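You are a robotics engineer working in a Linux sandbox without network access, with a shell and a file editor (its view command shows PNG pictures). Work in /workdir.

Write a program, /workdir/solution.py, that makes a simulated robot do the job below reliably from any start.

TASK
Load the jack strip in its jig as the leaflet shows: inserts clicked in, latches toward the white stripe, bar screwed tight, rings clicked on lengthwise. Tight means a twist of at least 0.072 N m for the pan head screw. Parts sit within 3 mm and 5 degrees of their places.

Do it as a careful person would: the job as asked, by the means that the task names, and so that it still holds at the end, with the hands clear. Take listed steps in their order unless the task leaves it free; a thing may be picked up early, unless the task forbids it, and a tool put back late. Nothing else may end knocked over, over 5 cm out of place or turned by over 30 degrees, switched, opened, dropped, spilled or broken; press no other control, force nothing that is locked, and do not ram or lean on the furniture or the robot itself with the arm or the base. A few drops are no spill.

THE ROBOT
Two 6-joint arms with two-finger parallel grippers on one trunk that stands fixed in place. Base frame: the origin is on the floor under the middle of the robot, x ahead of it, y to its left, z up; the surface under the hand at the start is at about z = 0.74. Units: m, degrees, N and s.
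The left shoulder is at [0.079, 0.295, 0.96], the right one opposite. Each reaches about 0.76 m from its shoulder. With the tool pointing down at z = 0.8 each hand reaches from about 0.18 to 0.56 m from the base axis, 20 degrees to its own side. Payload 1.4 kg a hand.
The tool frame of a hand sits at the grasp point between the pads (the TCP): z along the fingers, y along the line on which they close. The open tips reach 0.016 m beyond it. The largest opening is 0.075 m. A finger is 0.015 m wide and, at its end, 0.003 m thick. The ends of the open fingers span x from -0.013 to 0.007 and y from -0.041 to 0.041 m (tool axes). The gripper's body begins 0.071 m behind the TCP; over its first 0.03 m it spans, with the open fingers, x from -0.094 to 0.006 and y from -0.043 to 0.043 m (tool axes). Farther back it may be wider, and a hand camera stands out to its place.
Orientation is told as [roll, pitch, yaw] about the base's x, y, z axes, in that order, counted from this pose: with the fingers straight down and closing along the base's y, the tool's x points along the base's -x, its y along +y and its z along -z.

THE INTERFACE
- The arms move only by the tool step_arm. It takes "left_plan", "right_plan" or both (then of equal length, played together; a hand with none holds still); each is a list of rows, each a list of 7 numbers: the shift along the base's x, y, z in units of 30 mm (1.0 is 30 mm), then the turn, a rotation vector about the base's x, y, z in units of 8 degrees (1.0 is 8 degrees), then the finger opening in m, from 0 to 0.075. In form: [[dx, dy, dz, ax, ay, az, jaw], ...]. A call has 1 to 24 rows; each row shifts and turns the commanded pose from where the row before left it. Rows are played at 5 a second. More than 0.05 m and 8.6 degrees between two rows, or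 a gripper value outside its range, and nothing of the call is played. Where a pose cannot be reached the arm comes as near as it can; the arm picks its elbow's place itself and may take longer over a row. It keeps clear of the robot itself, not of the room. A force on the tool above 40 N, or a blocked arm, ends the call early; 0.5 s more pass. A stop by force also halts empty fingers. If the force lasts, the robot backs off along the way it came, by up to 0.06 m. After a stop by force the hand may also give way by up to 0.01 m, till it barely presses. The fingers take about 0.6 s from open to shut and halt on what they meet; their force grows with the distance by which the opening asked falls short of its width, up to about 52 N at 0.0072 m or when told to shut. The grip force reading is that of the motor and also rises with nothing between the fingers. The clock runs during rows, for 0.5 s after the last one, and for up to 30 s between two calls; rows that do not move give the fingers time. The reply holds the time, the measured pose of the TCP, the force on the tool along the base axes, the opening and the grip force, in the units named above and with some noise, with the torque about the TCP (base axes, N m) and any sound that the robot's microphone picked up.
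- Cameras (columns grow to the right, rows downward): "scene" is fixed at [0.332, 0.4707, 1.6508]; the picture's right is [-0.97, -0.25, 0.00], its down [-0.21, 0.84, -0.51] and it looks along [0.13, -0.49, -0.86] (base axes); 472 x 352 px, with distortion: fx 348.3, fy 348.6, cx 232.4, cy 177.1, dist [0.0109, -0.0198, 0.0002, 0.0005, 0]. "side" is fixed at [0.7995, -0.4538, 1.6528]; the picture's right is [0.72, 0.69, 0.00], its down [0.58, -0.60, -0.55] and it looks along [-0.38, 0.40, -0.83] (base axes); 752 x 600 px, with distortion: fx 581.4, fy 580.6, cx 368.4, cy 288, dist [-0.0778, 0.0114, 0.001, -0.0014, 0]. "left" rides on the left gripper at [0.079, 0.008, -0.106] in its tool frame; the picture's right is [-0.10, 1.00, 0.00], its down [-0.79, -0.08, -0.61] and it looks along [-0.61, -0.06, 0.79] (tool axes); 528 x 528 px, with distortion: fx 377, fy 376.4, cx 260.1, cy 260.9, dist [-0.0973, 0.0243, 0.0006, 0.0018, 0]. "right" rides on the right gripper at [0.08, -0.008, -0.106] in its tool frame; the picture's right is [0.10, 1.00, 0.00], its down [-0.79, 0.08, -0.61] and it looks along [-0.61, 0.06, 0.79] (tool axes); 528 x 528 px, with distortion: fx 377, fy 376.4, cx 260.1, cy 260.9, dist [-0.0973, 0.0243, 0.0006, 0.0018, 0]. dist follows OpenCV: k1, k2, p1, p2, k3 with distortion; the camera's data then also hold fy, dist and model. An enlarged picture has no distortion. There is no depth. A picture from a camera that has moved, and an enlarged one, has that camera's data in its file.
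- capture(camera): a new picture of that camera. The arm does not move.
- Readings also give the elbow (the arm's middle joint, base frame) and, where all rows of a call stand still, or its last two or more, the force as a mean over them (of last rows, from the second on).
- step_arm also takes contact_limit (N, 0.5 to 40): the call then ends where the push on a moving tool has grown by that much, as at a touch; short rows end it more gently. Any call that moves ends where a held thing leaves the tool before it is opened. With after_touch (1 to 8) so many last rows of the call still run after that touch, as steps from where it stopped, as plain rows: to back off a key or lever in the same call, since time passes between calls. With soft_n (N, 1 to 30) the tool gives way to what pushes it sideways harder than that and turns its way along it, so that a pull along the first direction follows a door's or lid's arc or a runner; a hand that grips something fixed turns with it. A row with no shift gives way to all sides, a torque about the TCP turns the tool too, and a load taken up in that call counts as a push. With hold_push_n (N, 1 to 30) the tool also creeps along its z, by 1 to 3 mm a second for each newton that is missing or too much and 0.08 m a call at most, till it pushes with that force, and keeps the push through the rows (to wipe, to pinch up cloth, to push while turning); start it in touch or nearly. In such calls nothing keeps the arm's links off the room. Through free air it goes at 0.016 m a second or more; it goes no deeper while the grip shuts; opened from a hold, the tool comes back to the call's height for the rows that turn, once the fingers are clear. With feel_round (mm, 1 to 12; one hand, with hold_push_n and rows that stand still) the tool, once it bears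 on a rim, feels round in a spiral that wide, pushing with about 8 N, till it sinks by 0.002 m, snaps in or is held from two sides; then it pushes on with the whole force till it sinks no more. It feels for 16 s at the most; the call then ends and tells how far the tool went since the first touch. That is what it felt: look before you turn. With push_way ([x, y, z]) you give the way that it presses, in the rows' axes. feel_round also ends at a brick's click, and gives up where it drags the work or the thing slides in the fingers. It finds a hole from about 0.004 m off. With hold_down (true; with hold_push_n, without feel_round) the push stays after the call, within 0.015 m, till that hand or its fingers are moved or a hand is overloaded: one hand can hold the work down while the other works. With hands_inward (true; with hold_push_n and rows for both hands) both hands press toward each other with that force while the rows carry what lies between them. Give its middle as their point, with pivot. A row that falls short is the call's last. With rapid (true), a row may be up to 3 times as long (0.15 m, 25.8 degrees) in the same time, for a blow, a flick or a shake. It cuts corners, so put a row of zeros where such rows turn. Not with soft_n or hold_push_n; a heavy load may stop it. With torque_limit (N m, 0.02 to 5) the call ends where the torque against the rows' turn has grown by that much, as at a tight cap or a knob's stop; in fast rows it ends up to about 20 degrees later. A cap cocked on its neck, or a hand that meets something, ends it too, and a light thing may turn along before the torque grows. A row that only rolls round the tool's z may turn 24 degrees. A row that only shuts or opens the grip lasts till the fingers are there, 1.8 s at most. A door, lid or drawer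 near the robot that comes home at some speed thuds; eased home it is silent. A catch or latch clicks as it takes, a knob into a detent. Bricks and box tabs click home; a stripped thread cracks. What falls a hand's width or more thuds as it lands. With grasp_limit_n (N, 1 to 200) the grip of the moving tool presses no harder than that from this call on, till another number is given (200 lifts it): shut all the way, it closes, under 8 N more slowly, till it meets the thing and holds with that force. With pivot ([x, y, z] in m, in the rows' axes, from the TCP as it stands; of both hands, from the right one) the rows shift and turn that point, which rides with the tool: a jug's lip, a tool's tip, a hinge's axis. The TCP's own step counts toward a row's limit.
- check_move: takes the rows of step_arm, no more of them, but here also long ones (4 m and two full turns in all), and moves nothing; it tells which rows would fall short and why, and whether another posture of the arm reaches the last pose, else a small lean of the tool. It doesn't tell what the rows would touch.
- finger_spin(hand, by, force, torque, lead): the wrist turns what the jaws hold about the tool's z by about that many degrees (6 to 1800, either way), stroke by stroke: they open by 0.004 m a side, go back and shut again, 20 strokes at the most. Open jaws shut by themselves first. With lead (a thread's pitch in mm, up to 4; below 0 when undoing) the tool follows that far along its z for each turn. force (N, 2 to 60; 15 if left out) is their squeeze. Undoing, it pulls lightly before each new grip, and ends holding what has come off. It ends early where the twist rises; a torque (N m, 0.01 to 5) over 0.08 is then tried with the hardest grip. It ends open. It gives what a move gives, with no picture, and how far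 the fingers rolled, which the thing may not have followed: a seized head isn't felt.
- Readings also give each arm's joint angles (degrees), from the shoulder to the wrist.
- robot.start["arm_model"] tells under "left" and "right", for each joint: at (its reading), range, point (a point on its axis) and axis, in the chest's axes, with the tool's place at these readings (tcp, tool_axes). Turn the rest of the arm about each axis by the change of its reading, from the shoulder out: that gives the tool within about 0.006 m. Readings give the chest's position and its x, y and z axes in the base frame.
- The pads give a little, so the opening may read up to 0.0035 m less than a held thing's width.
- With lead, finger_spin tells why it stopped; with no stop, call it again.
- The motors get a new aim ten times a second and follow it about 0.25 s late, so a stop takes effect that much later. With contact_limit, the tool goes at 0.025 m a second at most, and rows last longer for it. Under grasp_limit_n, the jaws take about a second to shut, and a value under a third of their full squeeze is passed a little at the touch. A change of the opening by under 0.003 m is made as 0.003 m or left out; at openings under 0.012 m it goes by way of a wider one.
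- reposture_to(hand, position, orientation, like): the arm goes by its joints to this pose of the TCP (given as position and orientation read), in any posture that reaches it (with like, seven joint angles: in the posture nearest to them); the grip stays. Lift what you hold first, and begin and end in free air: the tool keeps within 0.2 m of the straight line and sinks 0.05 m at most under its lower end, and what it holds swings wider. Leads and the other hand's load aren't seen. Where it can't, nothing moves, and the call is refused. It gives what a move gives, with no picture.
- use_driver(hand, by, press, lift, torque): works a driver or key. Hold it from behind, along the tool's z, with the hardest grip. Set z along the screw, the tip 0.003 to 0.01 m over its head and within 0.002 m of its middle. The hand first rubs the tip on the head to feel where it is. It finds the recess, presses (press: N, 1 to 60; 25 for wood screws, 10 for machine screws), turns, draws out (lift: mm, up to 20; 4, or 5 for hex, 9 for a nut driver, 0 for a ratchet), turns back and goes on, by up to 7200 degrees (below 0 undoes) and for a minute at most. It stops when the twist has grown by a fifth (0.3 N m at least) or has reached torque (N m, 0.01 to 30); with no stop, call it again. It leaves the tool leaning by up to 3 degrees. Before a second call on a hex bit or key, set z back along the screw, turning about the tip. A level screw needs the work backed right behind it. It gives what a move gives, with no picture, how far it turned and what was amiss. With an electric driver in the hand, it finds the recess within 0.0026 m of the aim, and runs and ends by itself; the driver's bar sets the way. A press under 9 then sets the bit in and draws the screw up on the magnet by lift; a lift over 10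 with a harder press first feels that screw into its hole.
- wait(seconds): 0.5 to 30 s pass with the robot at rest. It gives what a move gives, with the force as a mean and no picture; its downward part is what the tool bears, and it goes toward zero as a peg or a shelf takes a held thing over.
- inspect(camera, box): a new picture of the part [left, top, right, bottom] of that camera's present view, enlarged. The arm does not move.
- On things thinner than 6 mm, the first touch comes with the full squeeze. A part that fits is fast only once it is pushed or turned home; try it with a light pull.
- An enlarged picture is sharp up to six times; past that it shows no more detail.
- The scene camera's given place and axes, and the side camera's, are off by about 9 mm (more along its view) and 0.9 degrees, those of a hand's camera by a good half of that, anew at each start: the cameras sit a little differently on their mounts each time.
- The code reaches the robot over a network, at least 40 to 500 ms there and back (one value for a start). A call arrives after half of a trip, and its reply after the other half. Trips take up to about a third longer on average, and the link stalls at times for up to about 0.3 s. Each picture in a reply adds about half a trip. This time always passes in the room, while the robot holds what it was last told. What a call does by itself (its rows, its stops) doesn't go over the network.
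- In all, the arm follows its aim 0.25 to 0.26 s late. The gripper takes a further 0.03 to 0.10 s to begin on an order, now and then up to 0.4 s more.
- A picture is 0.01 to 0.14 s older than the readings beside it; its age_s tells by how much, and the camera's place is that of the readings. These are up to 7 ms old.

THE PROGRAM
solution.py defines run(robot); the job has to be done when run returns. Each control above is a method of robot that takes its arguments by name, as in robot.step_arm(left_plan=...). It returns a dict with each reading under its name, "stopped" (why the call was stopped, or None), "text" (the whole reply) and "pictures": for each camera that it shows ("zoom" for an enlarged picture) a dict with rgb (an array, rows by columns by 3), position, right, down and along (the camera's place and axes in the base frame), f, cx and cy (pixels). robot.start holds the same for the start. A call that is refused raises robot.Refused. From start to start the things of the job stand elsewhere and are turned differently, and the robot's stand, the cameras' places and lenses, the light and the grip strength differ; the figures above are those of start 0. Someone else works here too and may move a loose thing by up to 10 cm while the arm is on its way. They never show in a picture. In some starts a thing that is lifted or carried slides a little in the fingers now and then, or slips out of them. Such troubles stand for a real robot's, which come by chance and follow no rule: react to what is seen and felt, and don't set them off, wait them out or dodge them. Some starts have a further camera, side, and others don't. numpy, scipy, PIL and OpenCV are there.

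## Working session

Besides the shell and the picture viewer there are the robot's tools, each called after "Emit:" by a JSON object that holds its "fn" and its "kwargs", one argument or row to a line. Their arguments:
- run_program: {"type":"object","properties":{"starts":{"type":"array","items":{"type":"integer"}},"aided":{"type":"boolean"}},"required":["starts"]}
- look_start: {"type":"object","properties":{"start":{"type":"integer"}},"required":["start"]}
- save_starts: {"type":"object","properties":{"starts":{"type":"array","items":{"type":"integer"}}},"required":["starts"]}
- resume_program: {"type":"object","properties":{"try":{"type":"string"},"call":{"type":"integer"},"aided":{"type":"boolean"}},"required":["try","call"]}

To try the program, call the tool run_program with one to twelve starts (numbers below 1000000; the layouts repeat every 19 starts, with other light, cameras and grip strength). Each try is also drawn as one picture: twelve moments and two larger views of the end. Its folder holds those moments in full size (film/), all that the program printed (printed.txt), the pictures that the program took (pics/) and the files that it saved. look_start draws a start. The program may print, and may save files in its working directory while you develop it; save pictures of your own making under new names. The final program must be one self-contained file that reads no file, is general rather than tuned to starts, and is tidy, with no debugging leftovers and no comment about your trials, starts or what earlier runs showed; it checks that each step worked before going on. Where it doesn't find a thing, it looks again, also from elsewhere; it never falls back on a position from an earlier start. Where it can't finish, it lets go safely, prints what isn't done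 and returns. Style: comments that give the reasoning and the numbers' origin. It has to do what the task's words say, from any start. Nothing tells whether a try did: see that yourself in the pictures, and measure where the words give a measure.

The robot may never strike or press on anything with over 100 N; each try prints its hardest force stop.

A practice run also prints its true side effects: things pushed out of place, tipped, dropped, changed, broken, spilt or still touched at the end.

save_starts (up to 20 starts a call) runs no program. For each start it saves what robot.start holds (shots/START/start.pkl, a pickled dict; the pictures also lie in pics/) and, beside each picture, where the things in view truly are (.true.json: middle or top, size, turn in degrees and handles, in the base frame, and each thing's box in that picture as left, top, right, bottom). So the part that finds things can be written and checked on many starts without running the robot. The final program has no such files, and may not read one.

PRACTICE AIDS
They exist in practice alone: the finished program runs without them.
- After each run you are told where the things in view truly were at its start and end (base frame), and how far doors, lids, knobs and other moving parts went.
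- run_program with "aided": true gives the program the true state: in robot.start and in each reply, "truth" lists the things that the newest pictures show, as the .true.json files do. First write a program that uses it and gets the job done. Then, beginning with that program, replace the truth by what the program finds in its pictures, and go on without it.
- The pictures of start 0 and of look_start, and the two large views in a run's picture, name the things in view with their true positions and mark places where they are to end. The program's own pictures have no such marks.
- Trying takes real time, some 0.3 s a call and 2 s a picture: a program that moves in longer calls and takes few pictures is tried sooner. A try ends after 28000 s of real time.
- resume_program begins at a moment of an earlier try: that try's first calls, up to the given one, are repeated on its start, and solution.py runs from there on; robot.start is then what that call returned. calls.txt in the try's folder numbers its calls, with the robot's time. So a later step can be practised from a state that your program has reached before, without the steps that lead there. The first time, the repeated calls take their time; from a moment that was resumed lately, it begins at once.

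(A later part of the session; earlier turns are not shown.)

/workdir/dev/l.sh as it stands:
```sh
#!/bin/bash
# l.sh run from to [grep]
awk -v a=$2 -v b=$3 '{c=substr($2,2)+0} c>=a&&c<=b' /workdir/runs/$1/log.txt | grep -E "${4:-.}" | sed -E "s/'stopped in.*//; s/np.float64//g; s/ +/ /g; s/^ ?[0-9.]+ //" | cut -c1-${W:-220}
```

Emit:
{"fn": "run_program", "kwargs": {
  "starts": [59,60,61,62,63,64,65,66,67,68,69,70],
  "aided": false
}}

```text
start 59: the program ran to its end; ended at 8272 s after 4296 calls; force stops 2, the hardest at 54 N; side effects: none; picture: runs/028_start59/film.png
truly, at the start (base frame, m): cable support bar middle [0.519, 0.194, 0.746], turned 16.0 degrees; blue data jack middle [0.452, 0.286, 0.755], turned -56.0 degrees; yellow phone jack middle [0.437, -0.252, 0.755], turned -42.0 degrees; white coax coupler middle [0.536, 0.346, 0.757], turned -77.0 degrees; blue data jack middle [0.495, -0.26, 0.755], turned 11.0 degrees; green fiber coupler middle [0.341, -0.252, 0.756], turned -112.0 degrees; red alarm jack middle [0.507, 0.267, 0.755], turned 71.0 degrees; blue data jack middle [0.489, 0.345, 0.755], turned -136.0 degrees; white coax coupler middle [0.609, -0.145, 0.757], turned -90.0 degrees; yellow phone jack middle [0.466, -0.348, 0.755], turned -8.0 degrees; green fiber coupler middle [0.548, -0.199, 0.756], turned -106.0 degrees; pan head screw middle [0.6, 0.36, 0.757], turned -90.0 degrees; orange cable ring middle [0.6, -0.245, 0.762], turned 0.0 degrees; pan head screw middle [0.6, 0.31, 0.757], turned -90.0 degrees; orange cable ring middle [0.6, -0.295, 0.762], turned 0.0 degrees; cross screwdriver middle [0.584, -0.434, 0.755], turned -20.0 degrees
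truly, at the end (base frame, m): cable support bar middle [0.506, -0.001, 0.809], turned -90.0 degrees; blue data jack middle [0.505, 0.029, 0.776], turned -90.0 degrees; white coax coupler middle [0.505, 0.048, 0.778], turned -90.0 degrees; red alarm jack middle [0.505, -0.01, 0.776], turned -90.0 degrees; blue data jack middle [0.505, 0.087, 0.776], turned -90.0 degrees; white coax coupler middle [0.505, -0.049, 0.778], turned -90.0 degrees; yellow phone jack middle [0.505, -0.069, 0.776], turned -90.0 degrees; green fiber coupler middle [0.505, 0.009, 0.777], turned -91.0 degrees; pan head screw middle [0.505, 0.112, 0.804], turned -78.0 degrees; orange cable ring middle [0.6, -0.245, 0.762], turned 0.0 degrees; pan head screw middle [0.474, -0.07, 0.763], turned -106.0 degrees; orange cable ring middle [0.6, -0.295, 0.762], turned 0.0 degrees; cross screwdriver middle [0.584, -0.434, 0.755], turned -20.0 degrees
the white insert in port 3: it is no longer where it was seen
the white insert in port 3: no hand can get a grip on it
the right screw: it does not get tight
the right screw: it does not get tight
the right screw: it does not get tight
the right screw: it does not get tight
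the right screw: it fell out of its hole
the right screw: no hand can get a grip on it
the right screw: no hand can get a grip on it
the right screw: no hand can get a grip on it
the right screw: no hand can get a grip on it
the right screw: it is no longer where it was seen
gave up on the right screw
Traceback (most recent call last):
  File "solution.py", line 2224, in run
    job.install(step)
    ~~~~~~~~~~~^^^^^^
  File "solution.py", line 1871, in install
    raise Trouble(f"gave up on {step.name}")
<run_path>.Trouble: gave up on the right screw
Not done: the right screw, the left ring, the right ring, the last check that the strip lies in its jig

start 60: the program ran to its end; ended at 2591 s after 1429 calls; force stops 0; side effects: none; picture: runs/028_start60/film.png
truly, at the start (base frame, m): cable support bar middle [0.508, 0.218, 0.746], turned 3.0 degrees; blue data jack middle [0.439, 0.285, 0.755], turned -79.0 degrees; yellow phone jack middle [0.558, -0.176, 0.755], turned -104.0 degrees; white coax coupler middle [0.526, 0.316, 0.757], turned -123.0 degrees; blue data jack middle [0.379, -0.221, 0.755], turned 11.0 degrees; green fiber coupler middle [0.466, -0.348, 0.756], turned -121.0 degrees; red alarm jack middle [0.523, 0.263, 0.755], turned 84.0 degrees; blue data jack middle [0.342, 0.293, 0.755], turned -118.0 degrees; white coax coupler middle [0.645, -0.209, 0.757], turned -77.0 degrees; yellow phone jack middle [0.422, -0.323, 0.755], turned -31.0 degrees; green fiber coupler middle [0.398, -0.275, 0.756], turned -74.0 degrees; pan head screw middle [0.6, 0.36, 0.757], turned -90.0 degrees; orange cable ring middle [0.6, -0.245, 0.762], turned 0.0 degrees; pan head screw middle [0.6, 0.31, 0.757], turned -90.0 degrees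; orange cable ring middle [0.6, -0.295, 0.762], turned 0.0 degrees; cross screwdriver middle [0.471, -0.41, 0.755], turned 6.0 degrees
truly, at the end (base frame, m): cable support bar middle [0.505, 0.0, 0.81], turned -90.0 degrees; blue data jack middle [0.505, 0.03, 0.776], turned -90.0 degrees; yellow phone jack middle [0.505, 0.069, 0.777], turned -90.0 degrees; white coax coupler middle [0.505, 0.049, 0.778], turned -90.0 degrees; blue data jack middle [0.505, -0.029, 0.776], turned -90.0 degrees; green fiber coupler middle [0.505, -0.087, 0.777], turned -90.0 degrees; red alarm jack middle [0.505, -0.009, 0.777], turned -89.0 degrees; blue data jack middle [0.505, 0.088, 0.776], turned -90.0 degrees; white coax coupler middle [0.505, -0.048, 0.778], turned -90.0 degrees; yellow phone jack middle [0.505, -0.068, 0.776], turned -90.0 degrees; green fiber coupler middle [0.505, 0.01, 0.777], turned -90.0 degrees; pan head screw middle [0.505, 0.112, 0.804], turned 74.0 degrees; orange cable ring middle [0.505, 0.05, 0.825], turned 90.0 degrees; pan head screw middle [0.505, -0.112, 0.804], turned -99.0 degrees; orange cable ring middle [0.505, -0.05, 0.825], turned 90.0 degrees; cross screwdriver middle [0.471, -0.41, 0.755], turned 6.0 degrees
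the green insert in port 5: it is no longer where it was seen
All done.

start 61: the program ran to its end; ended at 2806 s after 1556 calls; force stops 0; side effects: none; picture: runs/028_start61/film.png
truly, at the start (base frame, m): cable support bar middle [0.532, 0.198, 0.746], turned -19.0 degrees; blue data jack middle [0.355, 0.176, 0.755], turned -103.0 degrees; yellow phone jack middle [0.403, -0.26, 0.755], turned -73.0 degrees; white coax coupler middle [0.544, 0.359, 0.757], turned -76.0 degrees; blue data jack middle [0.491, -0.306, 0.755], turned 6.0 degrees; green fiber coupler middle [0.409, -0.314, 0.756], turned -119.0 degrees; red alarm jack middle [0.48, 0.283, 0.755], turned 72.0 degrees; blue data jack middle [0.428, 0.32, 0.755], turned -111.0 degrees; white coax coupler middle [0.628, -0.153, 0.757], turned -80.0 degrees; yellow phone jack middle [0.543, -0.343, 0.755], turned -12.0 degrees; green fiber coupler middle [0.552, -0.301, 0.756], turned -61.0 degrees; pan head screw middle [0.6, 0.36, 0.757], turned -90.0 degrees; orange cable ring middle [0.6, -0.245, 0.762], turned 0.0 degrees; orange cable ring middle [0.6, -0.295, 0.762], turned 0.0 degrees; cross screwdriver middle [0.557, -0.428, 0.755], turned -12.0 degrees
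truly, at the end (base frame, m): cable support bar middle [0.505, 0.0, 0.809], turned -90.0 degrees; blue data jack middle [0.505, 0.029, 0.776], turned -90.0 degrees; yellow phone jack middle [0.505, 0.068, 0.776], turned -90.0 degrees; white coax coupler middle [0.505, 0.049, 0.778], turned -90.0 degrees; blue data jack middle [0.505, -0.029, 0.776], turned -91.0 degrees; green fiber coupler middle [0.505, -0.088, 0.777], turned -90.0 degrees; red alarm jack middle [0.505, -0.01, 0.776], turned -90.0 degrees; blue data jack middle [0.505, 0.088, 0.777], turned -90.0 degrees; white coax coupler middle [0.505, -0.049, 0.778], turned -90.0 degrees; yellow phone jack middle [0.505, -0.068, 0.776], turned -90.0 degrees; green fiber coupler middle [0.505, 0.01, 0.777], turned -90.0 degrees; pan head screw middle [0.505, 0.112, 0.804], turned 170.0 degrees; orange cable ring middle [0.505, 0.05, 0.825], turned 90.0 degrees; pan head screw middle [0.505, -0.112, 0.804], turned 168.0 degrees; orange cable ring middle [0.505, -0.05, 0.825], turned 90.0 degrees; cross screwdriver middle [0.557, -0.428, 0.755], turned -12.0 degrees
All done.

start 62: the program ran to its end; ended at 2536 s after 1410 calls; force stops 0; side effects: none; picture: runs/028_start62/film.png
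truly, at the start (base frame, m): cable support bar middle [0.525, 0.188, 0.746], turned -14.0 degrees; blue data jack middle [0.35, 0.286, 0.755], turned -58.0 degrees; yellow phone jack middle [0.432, -0.268, 0.755], turned -81.0 degrees; white coax coupler middle [0.413, 0.362, 0.757], turned -84.0 degrees; blue data jack middle [0.486, -0.22, 0.755], turned -2.0 degrees; green fiber coupler middle [0.421, -0.369, 0.756], turned -69.0 degrees; red alarm jack middle [0.47, 0.257, 0.755], turned 89.0 degrees; blue data jack middle [0.447, 0.314, 0.755], turned -128.0 degrees; white coax coupler middle [0.641, -0.145, 0.757], turned -105.0 degrees; yellow phone jack middle [0.471, -0.324, 0.755], turned 5.0 degrees; green fiber coupler middle [0.541, -0.304, 0.756], turned -78.0 degrees; pan head screw middle [0.6, 0.36, 0.757], turned -90.0 degrees; orange cable ring middle [0.6, -0.245, 0.762], turned 0.0 degrees; orange cable ring middle [0.6, -0.295, 0.762], turned 0.0 degrees; cross screwdriver middle [0.513, -0.453, 0.755], turned -5.0 degrees
truly, at the end (base frame, m): cable support bar middle [0.505, 0.0, 0.81], turned -90.0 degrees; blue data jack middle [0.505, 0.029, 0.776], turned -90.0 degrees; yellow phone jack middle [0.505, 0.068, 0.776], turned -90.0 degrees; white coax coupler middle [0.505, 0.049, 0.778], turned -90.0 degrees; blue data jack middle [0.505, -0.029, 0.776], turned -90.0 degrees; green fiber coupler middle [0.505, -0.088, 0.777], turned -90.0 degrees; red alarm jack middle [0.505, -0.01, 0.776], turned -90.0 degrees; blue data jack middle [0.505, 0.088, 0.776], turned -90.0 degrees; white coax coupler middle [0.505, -0.049, 0.778], turned -90.0 degrees; yellow phone jack middle [0.505, -0.068, 0.776], turned -90.0 degrees; green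 fiber coupler middle [0.505, 0.01, 0.777], turned -90.0 degrees; pan head screw middle [0.505, 0.112, 0.804], turned -132.0 degrees; orange cable ring middle [0.505, 0.05, 0.825], turned 90.0 degrees; pan head screw middle [0.505, -0.112, 0.804], turned -110.0 degrees; orange cable ring middle [0.505, -0.05, 0.825], turned 90.0 degrees; cross screwdriver middle [0.513, -0.453, 0.755], turned -5.0 degrees
All done.

start 63: the program ran to its end; ended at 2553 s after 1381 calls; force stops 0; side effects: none; picture: runs/028_start63/film.png
truly, at the start (base frame, m): cable support bar middle [0.559, 0.192, 0.746], turned -20.0 degrees; blue data jack middle [0.55, 0.316, 0.755], turned -82.0 degrees; yellow phone jack middle [0.584, -0.161, 0.755], turned -83.0 degrees; white coax coupler middle [0.399, 0.301, 0.757], turned -111.0 degrees; blue data jack middle [0.395, -0.273, 0.755], turned 11.0 degrees; green fiber coupler middle [0.425, -0.336, 0.756], turned -117.0 degrees; red alarm jack middle [0.45, 0.278, 0.755], turned 63.0 degrees; blue data jack middle [0.501, 0.316, 0.755], turned -121.0 degrees; white coax coupler middle [0.663, -0.201, 0.757], turned -53.0 degrees; yellow phone jack middle [0.482, -0.323, 0.755], turned -1.0 degrees; green fiber coupler middle [0.519, -0.217, 0.756], turned -127.0 degrees; pan head screw middle [0.6, 0.36, 0.757], turned -90.0 degrees; orange cable ring middle [0.6, -0.245, 0.762], turned 0.0 degrees; pan head screw middle [0.6, 0.31, 0.757], turned -90.0 degrees; orange cable ring middle [0.6, -0.295, 0.762], turned 0.0 degrees; cross screwdriver middle [0.489, -0.413, 0.755], turned -15.0 degrees
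truly, at the end (base frame, m): cable support bar middle [0.505, -0.001, 0.809], turned -90.0 degrees; blue data jack middle [0.505, 0.087, 0.776], turned -90.0 degrees; yellow phone jack middle [0.505, 0.068, 0.776], turned -91.0 degrees; white coax coupler middle [0.505, 0.048, 0.778], turned -90.0 degrees; blue data jack middle [0.505, -0.03, 0.776], turned -90.0 degrees; green fiber coupler middle [0.505, -0.088, 0.777], turned -90.0 degrees; red alarm jack middle [0.505, -0.01, 0.776], turned -89.0 degrees; blue data jack middle [0.505, 0.029, 0.776], turned -91.0 degrees; white coax coupler middle [0.505, -0.049, 0.778], turned -90.0 degrees; yellow phone jack middle [0.505, -0.069, 0.776], turned -90.0 degrees; green fiber coupler middle [0.505, 0.009, 0.777], turned -90.0 degrees; pan head screw middle [0.505, 0.111, 0.804], turned -134.0 degrees; orange cable ring middle [0.339, -0.002, 0.756], turned -1.0 degrees; pan head screw middle [0.505, -0.113, 0.804], turned -177.0 degrees; orange cable ring middle [0.6, -0.295, 0.762], turned 0.0 degrees; cross screwdriver middle [0.489, -0.413, 0.755], turned -15.0 degrees
the left ring: there is no way to set it down
the left ring: there is no way to set it down
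the left ring: there is no way to set it down
the left ring: there is no way to set it down
the left ring: there is no way to set it down
the left ring: there is no way to set it down
the left ring: there is no way to set it down
the left ring: there is no way to set it down
the left ring: there is no way to set it down
the left ring: there is no way to set it down
gave up on the left ring
Traceback (most recent call last):
  File "solution.py", line 2224, in run
    job.install(step)
    ~~~~~~~~~~~^^^^^^
  File "solution.py", line 1871, in install
    raise Trouble(f"gave up on {step.name}")
<run_path>.Trouble: gave up on the left ring
Not done: the left ring, the right ring, the last check that the strip lies in its jig

start 64: the program ran to its end; ended at 2634 s after 1486 calls; force stops 0; side effects: none; picture: runs/028_start64/film.png
truly, at the start (base frame, m): cable support bar middle [0.518, 0.228, 0.746], turned -6.0 degrees; blue data jack middle [0.404, 0.278, 0.755], turned -77.0 degrees; yellow phone jack middle [0.424, -0.221, 0.755], turned -89.0 degrees; white coax coupler middle [0.468, 0.374, 0.757], turned -93.0 degrees; blue data jack middle [0.342, -0.274, 0.755], turned 4.0 degrees; green fiber coupler middle [0.412, -0.359, 0.756], turned -107.0 degrees; red alarm jack middle [0.536, 0.284, 0.755], turned 110.0 degrees; blue data jack middle [0.415, 0.354, 0.755], turned -76.0 degrees; white coax coupler middle [0.536, -0.221, 0.757], turned -56.0 degrees; yellow phone jack middle [0.492, -0.253, 0.755], turned 20.0 degrees; green fiber coupler middle [0.657, -0.201, 0.756], turned -102.0 degrees; pan head screw middle [0.6, 0.36, 0.757], turned -90.0 degrees; orange cable ring middle [0.6, -0.245, 0.762], turned 0.0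 degrees; pan head screw middle [0.6, 0.31, 0.757], turned -90.0 degrees; orange cable ring middle [0.6, -0.295, 0.762], turned 0.0 degrees; cross screwdriver middle [0.651, -0.432, 0.755], turned 19.0 degrees
truly, at the end (base frame, m): cable support bar middle [0.505, 0.0, 0.809], turned -90.0 degrees; blue data jack middle [0.505, 0.03, 0.776], turned -90.0 degrees; yellow phone jack middle [0.505, 0.069, 0.776], turned -90.0 degrees; white coax coupler middle [0.505, 0.049, 0.778], turned -90.0 degrees; blue data jack middle [0.505, -0.029, 0.776], turned -90.0 degrees; green fiber coupler middle [0.505, -0.087, 0.777], turned -90.0 degrees; red alarm jack middle [0.505, -0.009, 0.776], turned -90.0 degrees; blue data jack middle [0.505, 0.088, 0.776], turned -90.0 degrees; white coax coupler middle [0.505, -0.048, 0.778], turned -90.0 degrees; yellow phone jack middle [0.505, -0.068, 0.776], turned -90.0 degrees; green fiber coupler middle [0.505, 0.01, 0.777], turned -90.0 degrees; pan head screw middle [0.505, 0.112, 0.804], turned -42.0 degrees; orange cable ring middle [0.505, 0.05, 0.825], turned 90.0 degrees; pan head screw middle [0.505, -0.112, 0.804], turned 171.0 degrees; orange cable ring middle [0.505, -0.05, 0.825], turned 90.0 degrees
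the red insert in port 6: it is no longer where it was seen
All done.

start 65: the program ran to its end; ended at 4782 s after 2267 calls; force stops 0; side effects: none; picture: runs/028_start65/film.png
truly, at the start (base frame, m): cable support bar middle [0.528, 0.209, 0.746], turned -7.0 degrees; blue data jack middle [0.366, 0.177, 0.755], turned -77.0 degrees; yellow phone jack middle [0.597, -0.125, 0.755], turned -57.0 degrees; white coax coupler middle [0.533, 0.35, 0.757], turned -103.0 degrees; blue data jack middle [0.355, -0.296, 0.755], turned 16.0 degrees; green fiber coupler middle [0.441, -0.35, 0.756], turned -95.0 degrees; red alarm jack middle [0.548, 0.313, 0.755], turned 88.0 degrees; blue data jack middle [0.358, 0.279, 0.755], turned -91.0 degrees; white coax coupler middle [0.41, -0.109, 0.757], turned -56.0 degrees; yellow phone jack middle [0.509, -0.242, 0.755], turned 4.0 degrees; green fiber coupler middle [0.548, -0.247, 0.756], turned -76.0 degrees; pan head screw middle [0.6, 0.36, 0.757], turned -90.0 degrees; orange cable ring middle [0.6, -0.245, 0.762], turned 0.0 degrees; pan head screw middle [0.6, 0.31, 0.757], turned -90.0 degrees; orange cable ring middle [0.6, -0.295, 0.762], turned 0.0 degrees
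truly, at the end (base frame, m): cable support bar middle [0.505, 0.0, 0.809], turned -90.0 degrees; blue data jack middle [0.505, 0.03, 0.776], turned -90.0 degrees; yellow phone jack middle [0.505, 0.069, 0.776], turned -90.0 degrees; white coax coupler middle [0.505, 0.049, 0.778], turned -90.0 degrees; blue data jack middle [0.505, -0.029, 0.775], turned -90.0 degrees; green fiber coupler middle [0.505, -0.087, 0.777], turned -90.0 degrees; red alarm jack middle [0.505, -0.009, 0.775], turned -90.0 degrees; blue data jack middle [0.505, 0.088, 0.776], turned -90.0 degrees; white coax coupler middle [0.505, -0.048, 0.778], turned -90.0 degrees; yellow phone jack middle [0.505, -0.068, 0.776], turned -89.0 degrees; green fiber coupler middle [0.505, 0.01, 0.777], turned -90.0 degrees; pan head screw middle [0.505, 0.112, 0.804], turned -135.0 degrees; orange cable ring middle [0.505, 0.05, 0.825], turned 91.0 degrees; pan head screw middle [0.505, -0.112, 0.804], turned 148.0 degrees; orange cable ring middle [0.505, -0.05, 0.825], turned 91.0 degrees
the left screw: it fell out of its hole
the left screw: it missed its hole
the left screw: it missed its hole
the right screw: it is no longer where it was seen
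the right screw: no hand can get a grip on it
the right screw: no hand can get a grip on it
the right screw: no hand can get a grip on it
the right screw: no hand can get a grip on it
the right screw: no hand can get a grip on it
All done.

start 66: the program ran to its end; ended at 2956 s after 1553 calls; force stops 0; side effects: none; picture: runs/028_start66/film.png
truly, at the start (base frame, m): cable support bar middle [0.502, 0.221, 0.746], turned 6.0 degrees; blue data jack middle [0.4, 0.289, 0.755], turned -95.0 degrees; yellow phone jack middle [0.429, -0.263, 0.755], turned -85.0 degrees; white coax coupler middle [0.537, 0.318, 0.757], turned -55.0 degrees; blue data jack middle [0.344, -0.236, 0.755], turned -22.0 degrees; green fiber coupler middle [0.395, -0.321, 0.756], turned -105.0 degrees; red alarm jack middle [0.417, 0.164, 0.755], turned 72.0 degrees; blue data jack middle [0.459, 0.339, 0.755], turned -148.0 degrees; white coax coupler middle [0.526, -0.221, 0.757], turned -113.0 degrees; yellow phone jack middle [0.497, -0.367, 0.755], turned 26.0 degrees; green fiber coupler middle [0.458, -0.185, 0.756], turned -100.0 degrees; pan head screw middle [0.6, 0.36, 0.757], turned -90.0 degrees; orange cable ring middle [0.6, -0.245, 0.762], turned 0.0 degrees; pan head screw middle [0.6, 0.31, 0.757], turned -90.0 degrees; orange cable ring middle [0.6, -0.295, 0.762], turned 0.0 degrees; cross screwdriver middle [0.639, -0.414, 0.755], turned -3.0 degrees
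truly, at the end (base frame, m): cable support bar middle [0.505, 0.0, 0.81], turned -90.0 degrees; blue data jack middle [0.505, 0.03, 0.776], turned -90.0 degrees; yellow phone jack middle [0.505, 0.068, 0.776], turned -91.0 degrees; white coax coupler middle [0.505, 0.049, 0.778], turned -90.0 degrees; blue data jack middle [0.505, -0.029, 0.776], turned -90.0 degrees; green fiber coupler middle [0.505, -0.087, 0.777], turned -90.0 degrees; red alarm jack middle [0.505, -0.01, 0.776], turned -91.0 degrees; blue data jack middle [0.505, 0.088, 0.776], turned -90.0 degrees; white coax coupler middle [0.505, -0.048, 0.778], turned -90.0 degrees; yellow phone jack middle [0.505, -0.068, 0.776], turned -90.0 degrees; green fiber coupler middle [0.505, 0.01, 0.777], turned -90.0 degrees; pan head screw middle [0.506, 0.112, 0.804], turned -158.0 degrees; orange cable ring middle [0.506, 0.05, 0.825], turned 90.0 degrees; pan head screw middle [0.505, -0.112, 0.804], turned -147.0 degrees; orange cable ring middle [0.505, -0.05, 0.825], turned 90.0 degrees
the right screw: something is in the fingers' way
All done.

start 67: the program ran to its end; ended at 2870 s after 1421 calls; force stops 0; side effects: none; picture: runs/028_start67/film.png
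truly, at the start (base frame, m): cable support bar middle [0.564, 0.213, 0.746], turned 2.0 degrees; blue data jack middle [0.481, 0.255, 0.755], turned -120.0 degrees; yellow phone jack middle [0.373, -0.193, 0.755], turned -69.0 degrees; white coax coupler middle [0.425, 0.336, 0.757], turned -53.0 degrees; blue data jack middle [0.478, -0.21, 0.755], turned 37.0 degrees; green fiber coupler middle [0.347, -0.276, 0.756], turned -101.0 degrees; red alarm jack middle [0.547, 0.302, 0.755], turned 85.0 degrees; blue data jack middle [0.491, 0.298, 0.755], turned -143.0 degrees; white coax coupler middle [0.42, -0.147, 0.757], turned -73.0 degrees; yellow phone jack middle [0.54, -0.346, 0.755], turned 9.0 degrees; green fiber coupler middle [0.412, -0.313, 0.756], turned -58.0 degrees; pan head screw middle [0.6, 0.36, 0.757], turned -90.0 degrees; orange cable ring middle [0.6, -0.245, 0.762], turned 0.0 degrees; pan head screw middle [0.6, 0.31, 0.757], turned -90.0 degrees; orange cable ring middle [0.6, -0.295, 0.762], turned 0.0 degrees
truly, at the end (base frame, m): cable support bar middle [0.505, -0.001, 0.809], turned -90.0 degrees; blue data jack middle [0.505, 0.029, 0.776], turned -90.0 degrees; yellow phone jack middle [0.505, 0.068, 0.776], turned -90.0 degrees; white coax coupler middle [0.505, 0.048, 0.778], turned -90.0 degrees; blue data jack middle [0.505, -0.03, 0.776], turned -90.0 degrees; green fiber coupler middle [0.505, 0.009, 0.777], turned -90.0 degrees; red alarm jack middle [0.505, -0.01, 0.776], turned -89.0 degrees; blue data jack middle [0.505, 0.087, 0.776], turned -91.0 degrees; white coax coupler middle [0.505, -0.049, 0.778], turned -90.0 degrees; yellow phone jack middle [0.505, -0.069, 0.776], turned -90.0 degrees; green fiber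 coupler middle [0.505, -0.088, 0.777], turned -90.0 degrees; pan head screw middle [0.505, 0.111, 0.804], turned -161.0 degrees; orange cable ring middle [0.505, 0.049, 0.825], turned 90.0 degrees; pan head screw middle [0.505, -0.113, 0.804], turned 139.0 degrees; orange cable ring middle [0.505, -0.051, 0.825], turned 90.0 degrees
the blue insert in port 1: it is no longer where it was seen
All done.

start 68: the program ran to its end; ended at 2820 s after 1602 calls; force stops 0; side effects: none; picture: runs/028_start68/film.png
truly, at the start (base frame, m): cable support bar middle [0.525, 0.185, 0.746], turned -15.0 degrees; blue data jack middle [0.473, 0.253, 0.755], turned -116.0 degrees; yellow phone jack middle [0.382, -0.21, 0.755], turned -31.0 degrees; white coax coupler middle [0.423, 0.305, 0.757], turned -87.0 degrees; blue data jack middle [0.484, -0.214, 0.755], turned -24.0 degrees; green fiber coupler middle [0.465, -0.345, 0.756], turned -76.0 degrees; red alarm jack middle [0.528, 0.261, 0.755], turned 121.0 degrees; blue data jack middle [0.489, 0.312, 0.755], turned -128.0 degrees; white coax coupler middle [0.417, -0.264, 0.757], turned -117.0 degrees; yellow phone jack middle [0.465, -0.264, 0.755], turned 15.0 degrees; green fiber coupler middle [0.529, -0.22, 0.756], turned -121.0 degrees; pan head screw middle [0.6, 0.36, 0.757], turned -90.0 degrees; orange cable ring middle [0.6, -0.245, 0.762], turned 0.0 degrees; pan head screw middle [0.6, 0.31, 0.757], turned -90.0 degrees; orange cable ring middle [0.6, -0.295, 0.762], turned 0.0 degrees; cross screwdriver middle [0.553, -0.429, 0.755], turned 13.0 degrees
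truly, at the end (base frame, m): cable support bar middle [0.505, 0.0, 0.809], turned -90.0 degrees; blue data jack middle [0.505, 0.03, 0.776], turned -91.0 degrees; yellow phone jack middle [0.505, 0.069, 0.776], turned -89.0 degrees; white coax coupler middle [0.505, 0.049, 0.778], turned -90.0 degrees; blue data jack middle [0.505, -0.029, 0.777], turned -91.0 degrees; green fiber coupler middle [0.505, -0.087, 0.777], turned -90.0 degrees; red alarm jack middle [0.505, -0.009, 0.776], turned -90.0 degrees; blue data jack middle [0.505, 0.088, 0.776], turned -90.0 degrees; white coax coupler middle [0.505, -0.048, 0.778], turned -90.0 degrees; yellow phone jack middle [0.505, -0.068, 0.776], turned -90.0 degrees; green fiber coupler middle [0.505, 0.01, 0.777], turned -90.0 degrees; pan head screw middle [0.505, 0.112, 0.804], turned -156.0 degrees; orange cable ring middle [0.505, 0.05, 0.825], turned 89.0 degrees; pan head screw middle [0.505, -0.112, 0.804], turned -150.0 degrees; orange cable ring middle [0.506, -0.05, 0.825], turned 90.0 degrees; cross screwdriver middle [0.553, -0.429, 0.755], turned 13.0 degrees
the yellow insert in port 9: it is no longer where it was seen
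All done.

start 69: the program ran to its end; ended at 2634 s after 1348 calls; force stops 0; side effects: none; picture: runs/028_start69/film.png
truly, at the start (base frame, m): cable support bar middle [0.544, 0.203, 0.746], turned 1.0 degrees; blue data jack middle [0.484, 0.265, 0.755], turned -71.0 degrees; yellow phone jack middle [0.401, -0.169, 0.755], turned -45.0 degrees; white coax coupler middle [0.538, 0.377, 0.757], turned -73.0 degrees; blue data jack middle [0.521, -0.244, 0.755], turned 24.0 degrees; green fiber coupler middle [0.428, -0.336, 0.756], turned -68.0 degrees; red alarm jack middle [0.426, 0.272, 0.755], turned 70.0 degrees; blue data jack middle [0.427, 0.335, 0.755], turned -153.0 degrees; white coax coupler middle [0.436, -0.265, 0.757], turned -98.0 degrees; yellow phone jack middle [0.557, -0.31, 0.755], turned -21.0 degrees; green fiber coupler middle [0.423, -0.222, 0.756], turned -93.0 degrees; pan head screw middle [0.6, 0.36, 0.757], turned -90.0 degrees; orange cable ring middle [0.6, -0.245, 0.762], turned 0.0 degrees; orange cable ring middle [0.6, -0.295, 0.762], turned 0.0 degrees; cross screwdriver middle [0.436, -0.444, 0.755], turned 2.0 degrees
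truly, at the end (base frame, m): cable support bar middle [0.505, 0.0, 0.809], turned -90.0 degrees; blue data jack middle [0.505, 0.03, 0.776], turned -90.0 degrees; yellow phone jack middle [0.505, 0.069, 0.776], turned -90.0 degrees; white coax coupler middle [0.505, 0.049, 0.778], turned -90.0 degrees; blue data jack middle [0.505, -0.029, 0.776], turned -90.0 degrees; green fiber coupler middle [0.505, -0.087, 0.777], turned -90.0 degrees; red alarm jack middle [0.505, -0.009, 0.776], turned -89.0 degrees; blue data jack middle [0.505, 0.088, 0.776], turned -90.0 degrees; white coax coupler middle [0.505, -0.048, 0.778], turned -90.0 degrees; yellow phone jack middle [0.505, -0.068, 0.776], turned -90.0 degrees; green fiber coupler middle [0.505, 0.01, 0.777], turned -90.0 degrees; pan head screw middle [0.505, 0.112, 0.804], turned -129.0 degrees; orange cable ring middle [0.505, 0.05, 0.825], turned 90.0 degrees; pan head screw middle [0.505, -0.112, 0.804], turned 149.0 degrees; orange cable ring middle [0.505, -0.05, 0.825], turned 90.0 degrees; cross screwdriver middle [0.436, -0.444, 0.755], turned 2.0 degrees
All done.

start 70: the program ran to its end; ended at 2556 s after 1344 calls; force stops 0; side effects: none; picture: runs/028_start70/film.png
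truly, at the start (base frame, m): cable support bar middle [0.521, 0.198, 0.746], turned 12.0 degrees; blue data jack middle [0.401, 0.289, 0.755], turned -94.0 degrees; yellow phone jack middle [0.423, -0.264, 0.755], turned -75.0 degrees; white coax coupler middle [0.498, 0.366, 0.757], turned -94.0 degrees; blue data jack middle [0.341, -0.188, 0.755], turned 26.0 degrees; green fiber coupler middle [0.494, -0.325, 0.756], turned -97.0 degrees; red alarm jack middle [0.519, 0.297, 0.755], turned 73.0 degrees; blue data jack middle [0.359, 0.326, 0.755], turned -99.0 degrees; white coax coupler middle [0.524, -0.229, 0.757], turned -85.0 degrees; yellow phone jack middle [0.522, -0.27, 0.755], turned 17.0 degrees; green fiber coupler middle [0.431, -0.193, 0.756], turned -99.0 degrees; pan head screw middle [0.6, 0.36, 0.757], turned -90.0 degrees; orange cable ring middle [0.6, -0.245, 0.762], turned 0.0 degrees; pan head screw middle [0.6, 0.31, 0.757], turned -90.0 degrees; orange cable ring middle [0.6, -0.295, 0.762], turned 0.0 degrees; cross screwdriver middle [0.599, -0.415, 0.755], turned -12.0 degrees
truly, at the end (base frame, m): cable support bar middle [0.505, 0.0, 0.809], turned -90.0 degrees; blue data jack middle [0.505, 0.03, 0.776], turned -90.0 degrees; yellow phone jack middle [0.505, 0.068, 0.776], turned -91.0 degrees; white coax coupler middle [0.505, 0.049, 0.778], turned -90.0 degrees; blue data jack middle [0.505, -0.029, 0.776], turned -89.0 degrees; green fiber coupler middle [0.505, -0.087, 0.777], turned -90.0 degrees; red alarm jack middle [0.505, -0.009, 0.776], turned -90.0 degrees; blue data jack middle [0.505, 0.088, 0.777], turned -90.0 degrees; white coax coupler middle [0.505, -0.048, 0.778], turned -90.0 degrees; yellow phone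 jack middle [0.505, -0.068, 0.776], turned -90.0 degrees; green fiber coupler middle [0.505, 0.01, 0.777], turned -90.0 degrees; pan head screw middle [0.505, 0.112, 0.804], turned -133.0 degrees; orange cable ring middle [0.505, 0.05, 0.825], turned 90.0 degrees; pan head screw middle [0.505, -0.112, 0.804], turned -147.0 degrees; orange cable ring middle [0.505, -0.05, 0.825], turned 90.0 degrees; cross screwdriver middle [0.599, -0.415, 0.755], turned -12.0 degrees
All done.
```

```bash
cd /workdir/dev; cp -r ../src ../old/src8; for d in ../runs/028*; do echo -n "${d: -2} "; grep -E 'STEP the.*screw|RESULT|CROSS|TROUBLE|RESEAT' $d/log.txt | awk '/STEP/{printf " | "; s=1; next} !s{next} /RESULT/{r=substr($4,1,1); if(r=="t")r="."; printf r; next} /CROSS/{printf "(%s,%s)",$4,$5; next} {printf "[%s]", substr($3,1,1)}' | cut -c1-420; echo; done
```

```text
59  | .......................rr......rrr(4,5) | ............................................................[T] | ............................................................[T] | .................................................e..........[T] | ...........................e..eeeeeeeeeeeeeeeeeeeeeeeeeeeeeeeeeeeeeee[T] | e[T] | [T] | [T] | [T] | [T] | [T]

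60  | ....................r...........rrr(4,18)r(18,5)r(5,2) | ......................r......rrr(4,5)

61  | ..............r...............r..r......rrr(13,7)r(7,1) | ...........r..........r.............rrr(12,8)r(8,3)

62  | .......................r..........rrr(1,15)r(15,1)r(1,3) | ..............................rrr(11,7)

63  | ....................r....r......rrr(1,4) | .......................................rrr(5,3)[T][T][T][T][T][T][T][T][T][T]

64  | ..........................r.r.......rrr(3,23)r(23,1)r(1,0) | ......r.....r.......r...r........rrr(3,0)

65  | .....e[T] | [T] | [T] | ................................rrr(4,2) | [T] | [T] | [T] | [T] | [T] | [T] | ............................r..rrr(15,3)r(3,1)

66  | .......................r.r......rrr(3,17)r(17,2)r(2,0) | [T] | .................................rrr(16,5)r(5,3)

67  | ...............................rrr(5,1) | ...........r.....r..r.........rrr(8,6)

68  | ........................r...r.rr......rrr(1,1) | ............r.....rrr(35,39)r(39,13)r(13,41)r(41,37)r(37,41)...rr...r..rrr(6,2)

69  | ......................r......r..rrr(3,10) | ....................r..........rrr(7,2)

70  | ............................rrr(2,18)r(18,6)r(6,1) | ...............r....r.....r.....rrr(2,1)
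```

```bash
cd /workdir/dev && W=120 ./l.sh 028_start63 0 9999 'STEP the left ring [01]'; n=$(grep 'STEP the left ring 0' ../runs/028_start63/log.txt | awk '{print substr($2,2)}'); W=190 ./l.sh 028_start63 $n $((n+32)) 'fit|take|leaving|grip|TROU'; W=120 ./l.sh 028_start59 0 9999 'STEP the right screw|TROU'
```

```text
c1297 STEP the left ring 0
c1305 STEP the left ring 1
c1297 fit tie p462 strip [-2.5 0.8 -3.6 -0.1 0. 0.3] 0.63 [-2.47 0.77 -3.63]
c1297 fit perch p463 plate [-0.2 -0.4 0.3 -0.1 0.3 0.1] 0.64 [ 0.11 -0.37 -0.03 0.01 0.15 0.15]
c1297 take ring 12.23 right 12.00 [ -0. -35. 0.]
c1299 fit holder p464 ring holder [ 96.1 -269.5 -19.8 -0.3 0.1 180. ] 0.62 [ 4.05 3.59 1.36 -0.05 -0.36 -0.3 ]
c1300 fit spot p465 ring [ 95.4 -244.1 -25.5 -0.3 0.3 -179.8] 0.60 [-0.4 0.23 0.06 0.26 0.34 0.5 ]
c1302 at grip [-0.34 0.17 0.51 0.08 0.35 0.14]
c1303 gripped [-0.07 0.7 0.59 -0.1 -0.14 0.02]
c1305 fit held p466 ring [ 97.4 -244. -4. -1. -1. 179.9] 0.75 [-2.06 0.77 2.03 -0.33 -0.83 0.63] [15.51 0.77 37.08]
c1305 leaving [(inf)]
c1305 TROUBLE there is no way to set it down
c1311 fit tie p467 strip [-2.1 0.5 -3.2 -0.2 0. 0.2] 0.66 [-2.05 0.5 -3.24]
c1311 fit perch p468 plate [-0.1 -0.4 0.2 -0.1 0.3 0.1] 0.64 [ 0.1 -0.37 -0.04 0. 0.18 0.14]
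c1312 fit held p469 ring [-132.9 -174.3 129. -10.6 -4.7 -131.2] 0.73 [-0.33 -0.12 0.56 0.55 0.13 0.07] [15.18 0.66 37.64]
c1312 leaving [(inf)]
c1312 TROUBLE there is no way to set it down
c1318 fit tie p470 strip [-1.4 -1. -3.3 -0.2 0. 0.1] 0.66 [-1.36 -0.96 -3.28]
c1318 fit perch p471 plate [-0.1 -0.4 0.2 -0.1 0.3 0. ] 0.63 [ 0.11 -0.38 -0.03 0. 0.11 0.12]
c1319 fit held p472 ring [-136.1 -175.7 129.3 -11.2 -4.9 -130.8] 0.73 [ 0.08 -0.02 -0.11 -0.06 0. -0.05] [15.27 0.64 37.53]
c1319 leaving [(inf)]
c1319 TROUBLE there is no way to set it down
c1325 fit tie p473 strip [-0.9 -1.8 -3.9 -0.1 0. -0. ] 0.66 [-0.86 -1.84 -3.87]
c1325 fit perch p474 plate [-0.1 -0.4 0.2 -0.1 0.4 0. ] 0.63 [ 0.09 -0.36 -0.03 0. 0.21 0.13]
c1326 fit held p475 ring [-135.9 -174.7 130.7 -11.1 -4.7 -130.5] 0.73 [ 0. -0.04 0. 0.08 0.01 0.01] [15.27 0.6 37.53]
c1326 leaving [(inf)]
c1326 TROUBLE there is no way to set it down
c465 TROUBLE it is no longer where it was seen
c477 TROUBLE no hand can get a grip on it
c1049 STEP the right screw 0
c1733 TROUBLE it does not get tight
c1733 STEP the right screw 1
c2376 TROUBLE it does not get tight
c2376 STEP the right screw 2
c2982 TROUBLE it does not get tight
c2982 STEP the right screw 3
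c3973 TROUBLE it does not get tight
c3973 STEP the right screw 4
c4037 TROUBLE it fell out of its hole
c4037 STEP the right screw 5
c4049 TROUBLE no hand can get a grip on it
c4049 STEP the right screw 6
c4115 TROUBLE no hand can get a grip on it
c4115 STEP the right screw 7
c4166 TROUBLE no hand can get a grip on it
c4166 STEP the right screw 8
c4233 TROUBLE no hand can get a grip on it
c4233 STEP the right screw 9
c4290 TROUBLE it is no longer where it was seen
```

```bash
cd /workdir/dev && W=150 ./l.sh 028_start59 1049 1125 'fit|take|leaving|grip|TROU|miss|over|RELE|NECK|stroke|turned' | grep -v 'fit tie'; W=150 ./l.sh 028_start59 1125 4040 'fit spot|NECK' | awk 'NR%10<2' | cut -c1-100; W=150 ./l.sh 028_start59 0 1049 'RELEASED'
```

```text
c1049 fit perch p440 plate [ 0.1 -0.2 -0. 0. 0.1 -0. ] 0.59 [ 0.13 -0.28 -0.03 -0.01 -0.14 -0.02]
c1049 take screw 8.93 left 9.00 [ 0. -30. -61.]
c1051 fit holder p441 screw holder [ 95.1 336.3 -14.7 0.4 0.6 -179.9] 0.68 [-2.51 -2.19 -1.86 -0.01 -0.41 0.27]
c1052 fit spot p442 screw [ 95.2 311.2 -20.4 -0.2 -0.1 -90.3] 0.54 [ 0.1 0.05 0.12 -0.53 0.27 -0.03]
c1057 fit head p443 screw [ 94.7 310.8 -20.2 0.1 0.2 -90.3] 0.59 [ 1.78 -1.26 11.79] [ 2.3 -0.7 11.14]
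c1064 fit head p444 screw [ 94.7 310.9 -20.4 0.1 0.2 -90.4] 0.59 [ 1.65 -0.99 11.78] [ 2.47 0.06 11.24]
c1067 fit head p445 screw [ 94.3 310.1 -20.2 0.2 0.4 -90.3] 0.57 [ 2.05 -0.96 11.28] [ 1.95 -0.71 11.38]
c1073 at grip [ 0.52 -0.97 0.23 0.02 -0.37 0.11]
c1074 gripped [-0.64 -0.64 0.3 0.31 0.17 0.16]
c1076 fit held p446 screw [ 94.2 310.2 0.2 2.8 -0.3 -90.8] 0.58 [-1.6 0.47 0.93 -2.09 0.53 1.76] [ 7.04 0.47 22.59]
c1076 leaving [(15.013430873068017)]
c1080 fit held p449 screw [ -3.8 -106.4 42.5 -0.6 0.3 -90. ] 0.61 [-0.06 -0.02 0.04 0.15 -0.06 -0.07] [ 6.98 0.45 22.63]
c1080 miss [-3.8 5.61 -5.84 -0.2 0.54 0.02]
c1083 fit held p452 screw [ -2.6 -106.4 49.2 -0.4 -0.7 -90.5] 0.60 [ 0.09 -0. -0.11 0.25 0.05 0.41] [ 7.08 0.45 22.53]
c1083 miss [-2.62 5.6 0.88 -0.72 -0.21 -0.04]
c1086 fit held p455 screw [ -0.6 -109.2 49.4 0.2 -0.2 -90.2] 0.63 [-0. 0.01 -0.02 0.26 0.07 0.45] [ 7.08 0.46 22.51]
c1086 miss [-0.63 2.77 1.08 -0.05 -0.26 0.32]
c1089 fit held p458 screw [ 1. -111.2 51.1 0.2 -1.5 -90.7] 0.58 [ 0.15 0.01 -0.23 0.52 0.03 0.78] [ 7.23 0.47 22.28]
c1089 miss [ 0.97 0.82 2.81 -0.8 -1.05 0.26]
c1092 fit held p461 screw [ 0.4 -110.7 43.2 0.2 -0.9 -89.8] 0.63 [-0.23 -0.05 0.4 0.05 0.01 0.06] [ 7. 0.42 22.68]
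c1092 miss [ 0.45 1.26 0.95 -0.47 -0.68 0.29]
c1095 fit held p464 screw [ -1. -109.4 42. 0.1 -1.1 -91.6] 0.62 [ 0.35 0.06 -0.59 0.96 0.1 1.6 ] [ 7.35 0.48 22.09]
c1095 miss [-1. 2.59 -0.33 -0.66 -0.79 0.28]
c1098 fit held p467 screw [ 0.5 -111.5 45.2 0. -1.2 -90.5] 0.62 [-0.28 -0.06 0.5 0.39 0.05 0.65] [ 7.07 0.42 22.58]
c1098 miss [ 0.49 0.46 2.91 -0.74 -0.8 0.23]
c1101 fit held p470 screw [ -1.1 -111.4 36.9 -0.1 -0.8 -90. ] 0.58 [-0.49 -0.05 0.62 0.11 -0.4 0.25] [ 6.58 0.37 23.21]
c1101 miss [-1.06 0.63 -5.37 -0.6 -0.45 0.27]
c1104 fit held p473 screw [ -1.4 -110.5 43.2 -0.1 -0.5 -90.3] 0.61 [ 0.47 0.05 -0.68 0.33 0.32 0.44] [ 7.05 0.42 22.53]
c1104 miss [-1.42 1.45 0.85 -0.41 -0.26 0.27]
c1107 fit held p476 screw [ -3. -108.8 42.4 0.1 -1. -92. ] 0.60 [ 0.2 0.03 -0.33 1.04 0.09 1.78] [ 7.26 0.46 22.2 ]
c1107 miss [-3. 3.2 0.14 -0.57 -0.7 0.04]
c1110 miss [-0.87 0.92 8.36 -0.54 -0.45 0.13]
c1110 over [-0.87 0.92 8.36 -0.54 -0.45 0.13]
c1112 miss [-1.62 -2.49 1.23 -0.83 -1.01 0.18]
c1114 miss [-4.69 2.07 -2.7 -0.22 -0.24 0.29]
c1116 miss [-2.19 -2.03 1.97 -0.64 -0.78 0.4 ]
c1118 miss [ 1.03 -3.53 4.55 -0.46 -0.42 0.47]
c1120 miss [ 1.57 -1.39 0.79 0.03 0.11 0.18]
c1122 miss [ 0.68 0.05 -2.28 0.09 0.22 0.21]
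c1125 miss [ 2.9 -1.8 0.77 -0.18 -0.13 0.05]
c1125 over [ 2.9 -1.8 0.77 -0.18 -0.13 0.05]
c1132 fit spot p494 screw [ -3.8 -111.1 30. 1.6 -15.4 -89.7] 0.29 [ -3.83 0.94 -4. -8.81 -10.81 -0.1
c1251 NECK 41.42
c1301 fit spot p518 screw [ -1.4 -114.4 32.2 18.3 -6.2 -0.3] 0.32 [-1.37 -2.38 0.65 18.34 -6.22 -0.2
c1503 NECK 41.42
c1548 fit spot p538 screw [ 0.8 -115.1 33.2 13.5 -4.7 -0.2] 0.29 [ 0.8 -3.1 1.66 13.51 -4.7 -0.19]
c1780 NECK 41.42
c1825 fit spot p573 screw [ 0.5 -114.4 33.2 6.8 -7.4 0. ] 0.28 [ 0.48 -2.45 1.67 6.8 -7.41 0. ]
c2024 NECK 41.42
c2075 fit spot p593 screw [ 1.5 -114.1 32.4 16.7 -5.9 -0.3] 0.31 [ 1.55 -2.14 0.87 16.7 -5.87 -0.29]
c2278 NECK 41.42
c2329 fit spot p613 screw [ 0.2 -109. 29.1 1.8 -0.1 -0. ] 0.31 [ 0.21 2.99 -2.51 1.83 -0.1 -0.01]
c2569 NECK 41.42
c2620 fit spot p648 screw [ -1.6 -110.2 30.1 -4.5 6.3 0.1] 0.26 [-1.57 1.79 -1.46 -4.45 6.34 0.05]
c2820 NECK 41.42
c2870 fit spot p668 screw [ 0.3 -115.2 33.1 14. -11.2 -0.2] 0.34 [ 0.35 -3.17 1.57 13.98 -11.24 -0.2
c3068 NECK 42.99
c3103 fit spot p705 screw [ -0.1 -114.5 34.7 12.6 -6.3 0. ] 0.28 [-0.14 -2.49 1.54 12.58 -6.3 0.01]
c3242 NECK 42.21
c3273 fit spot p729 screw [ -4.1 -110.4 31.1 12.2 -4.9 -0.1] 0.23 [-4.14 1.65 -1.23 12.19 -4.89 -0.1
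c3350 NECK 42.21
c3367 fit spot p759 screw [ -2.8 -110.6 31.1 6.2 -5.4 0.1] 0.24 [-2.85 1.39 -1.22 6.18 -5.36 0.14]
c3446 NECK 42.21
c3463 fit spot p789 screw [ -2.8 -110.6 31.4 5.1 -5.9 0.2] 0.23 [-2.83 1.38 -0.92 5.09 -5.85 0.18]
c3534 NECK 42.21
c3553 fit spot p819 screw [ -4.2 -110.6 31. 6.3 0.1 0. ] 0.23 [-4.22 1.37 -1.4 6.33 0.11 0.01]
c3625 NECK 42.21
c3642 fit spot p849 screw [ -2.6 -110.4 31.1 11.9 -11.6 -0. ] 0.22 [ -2.61 1.62 -1.21 11.94 -11.64 -
c3715 NECK 42.21
c3732 fit spot p879 screw [ -3.9 -110.7 31. 6.7 -6. 0.1] 0.24 [-3.9 1.34 -1.38 6.7 -6.03 0.08]
c3807 NECK 42.21
c3826 fit spot p909 screw [ -4. -115.4 34.2 11.9 -11.4 -0. ] 0.28 [ -4.02 -3.39 1.88 11.94 -11.44 -0
c3904 NECK 42.21
c3922 fit spot p939 screw [ -4.4 -110.7 31.1 5.6 -0.2 0. ] 0.23 [-4.41 1.35 -1.25 5.61 -0.23 0.03]
c4037 NECK 42.21
c684 RELEASED bar [ 0. -0.43 0.13 0.07 -0. -0.01]
c738 RELEASED screw [ 0. 0.62 -0.21 -0.97 0.14 0.15]
```

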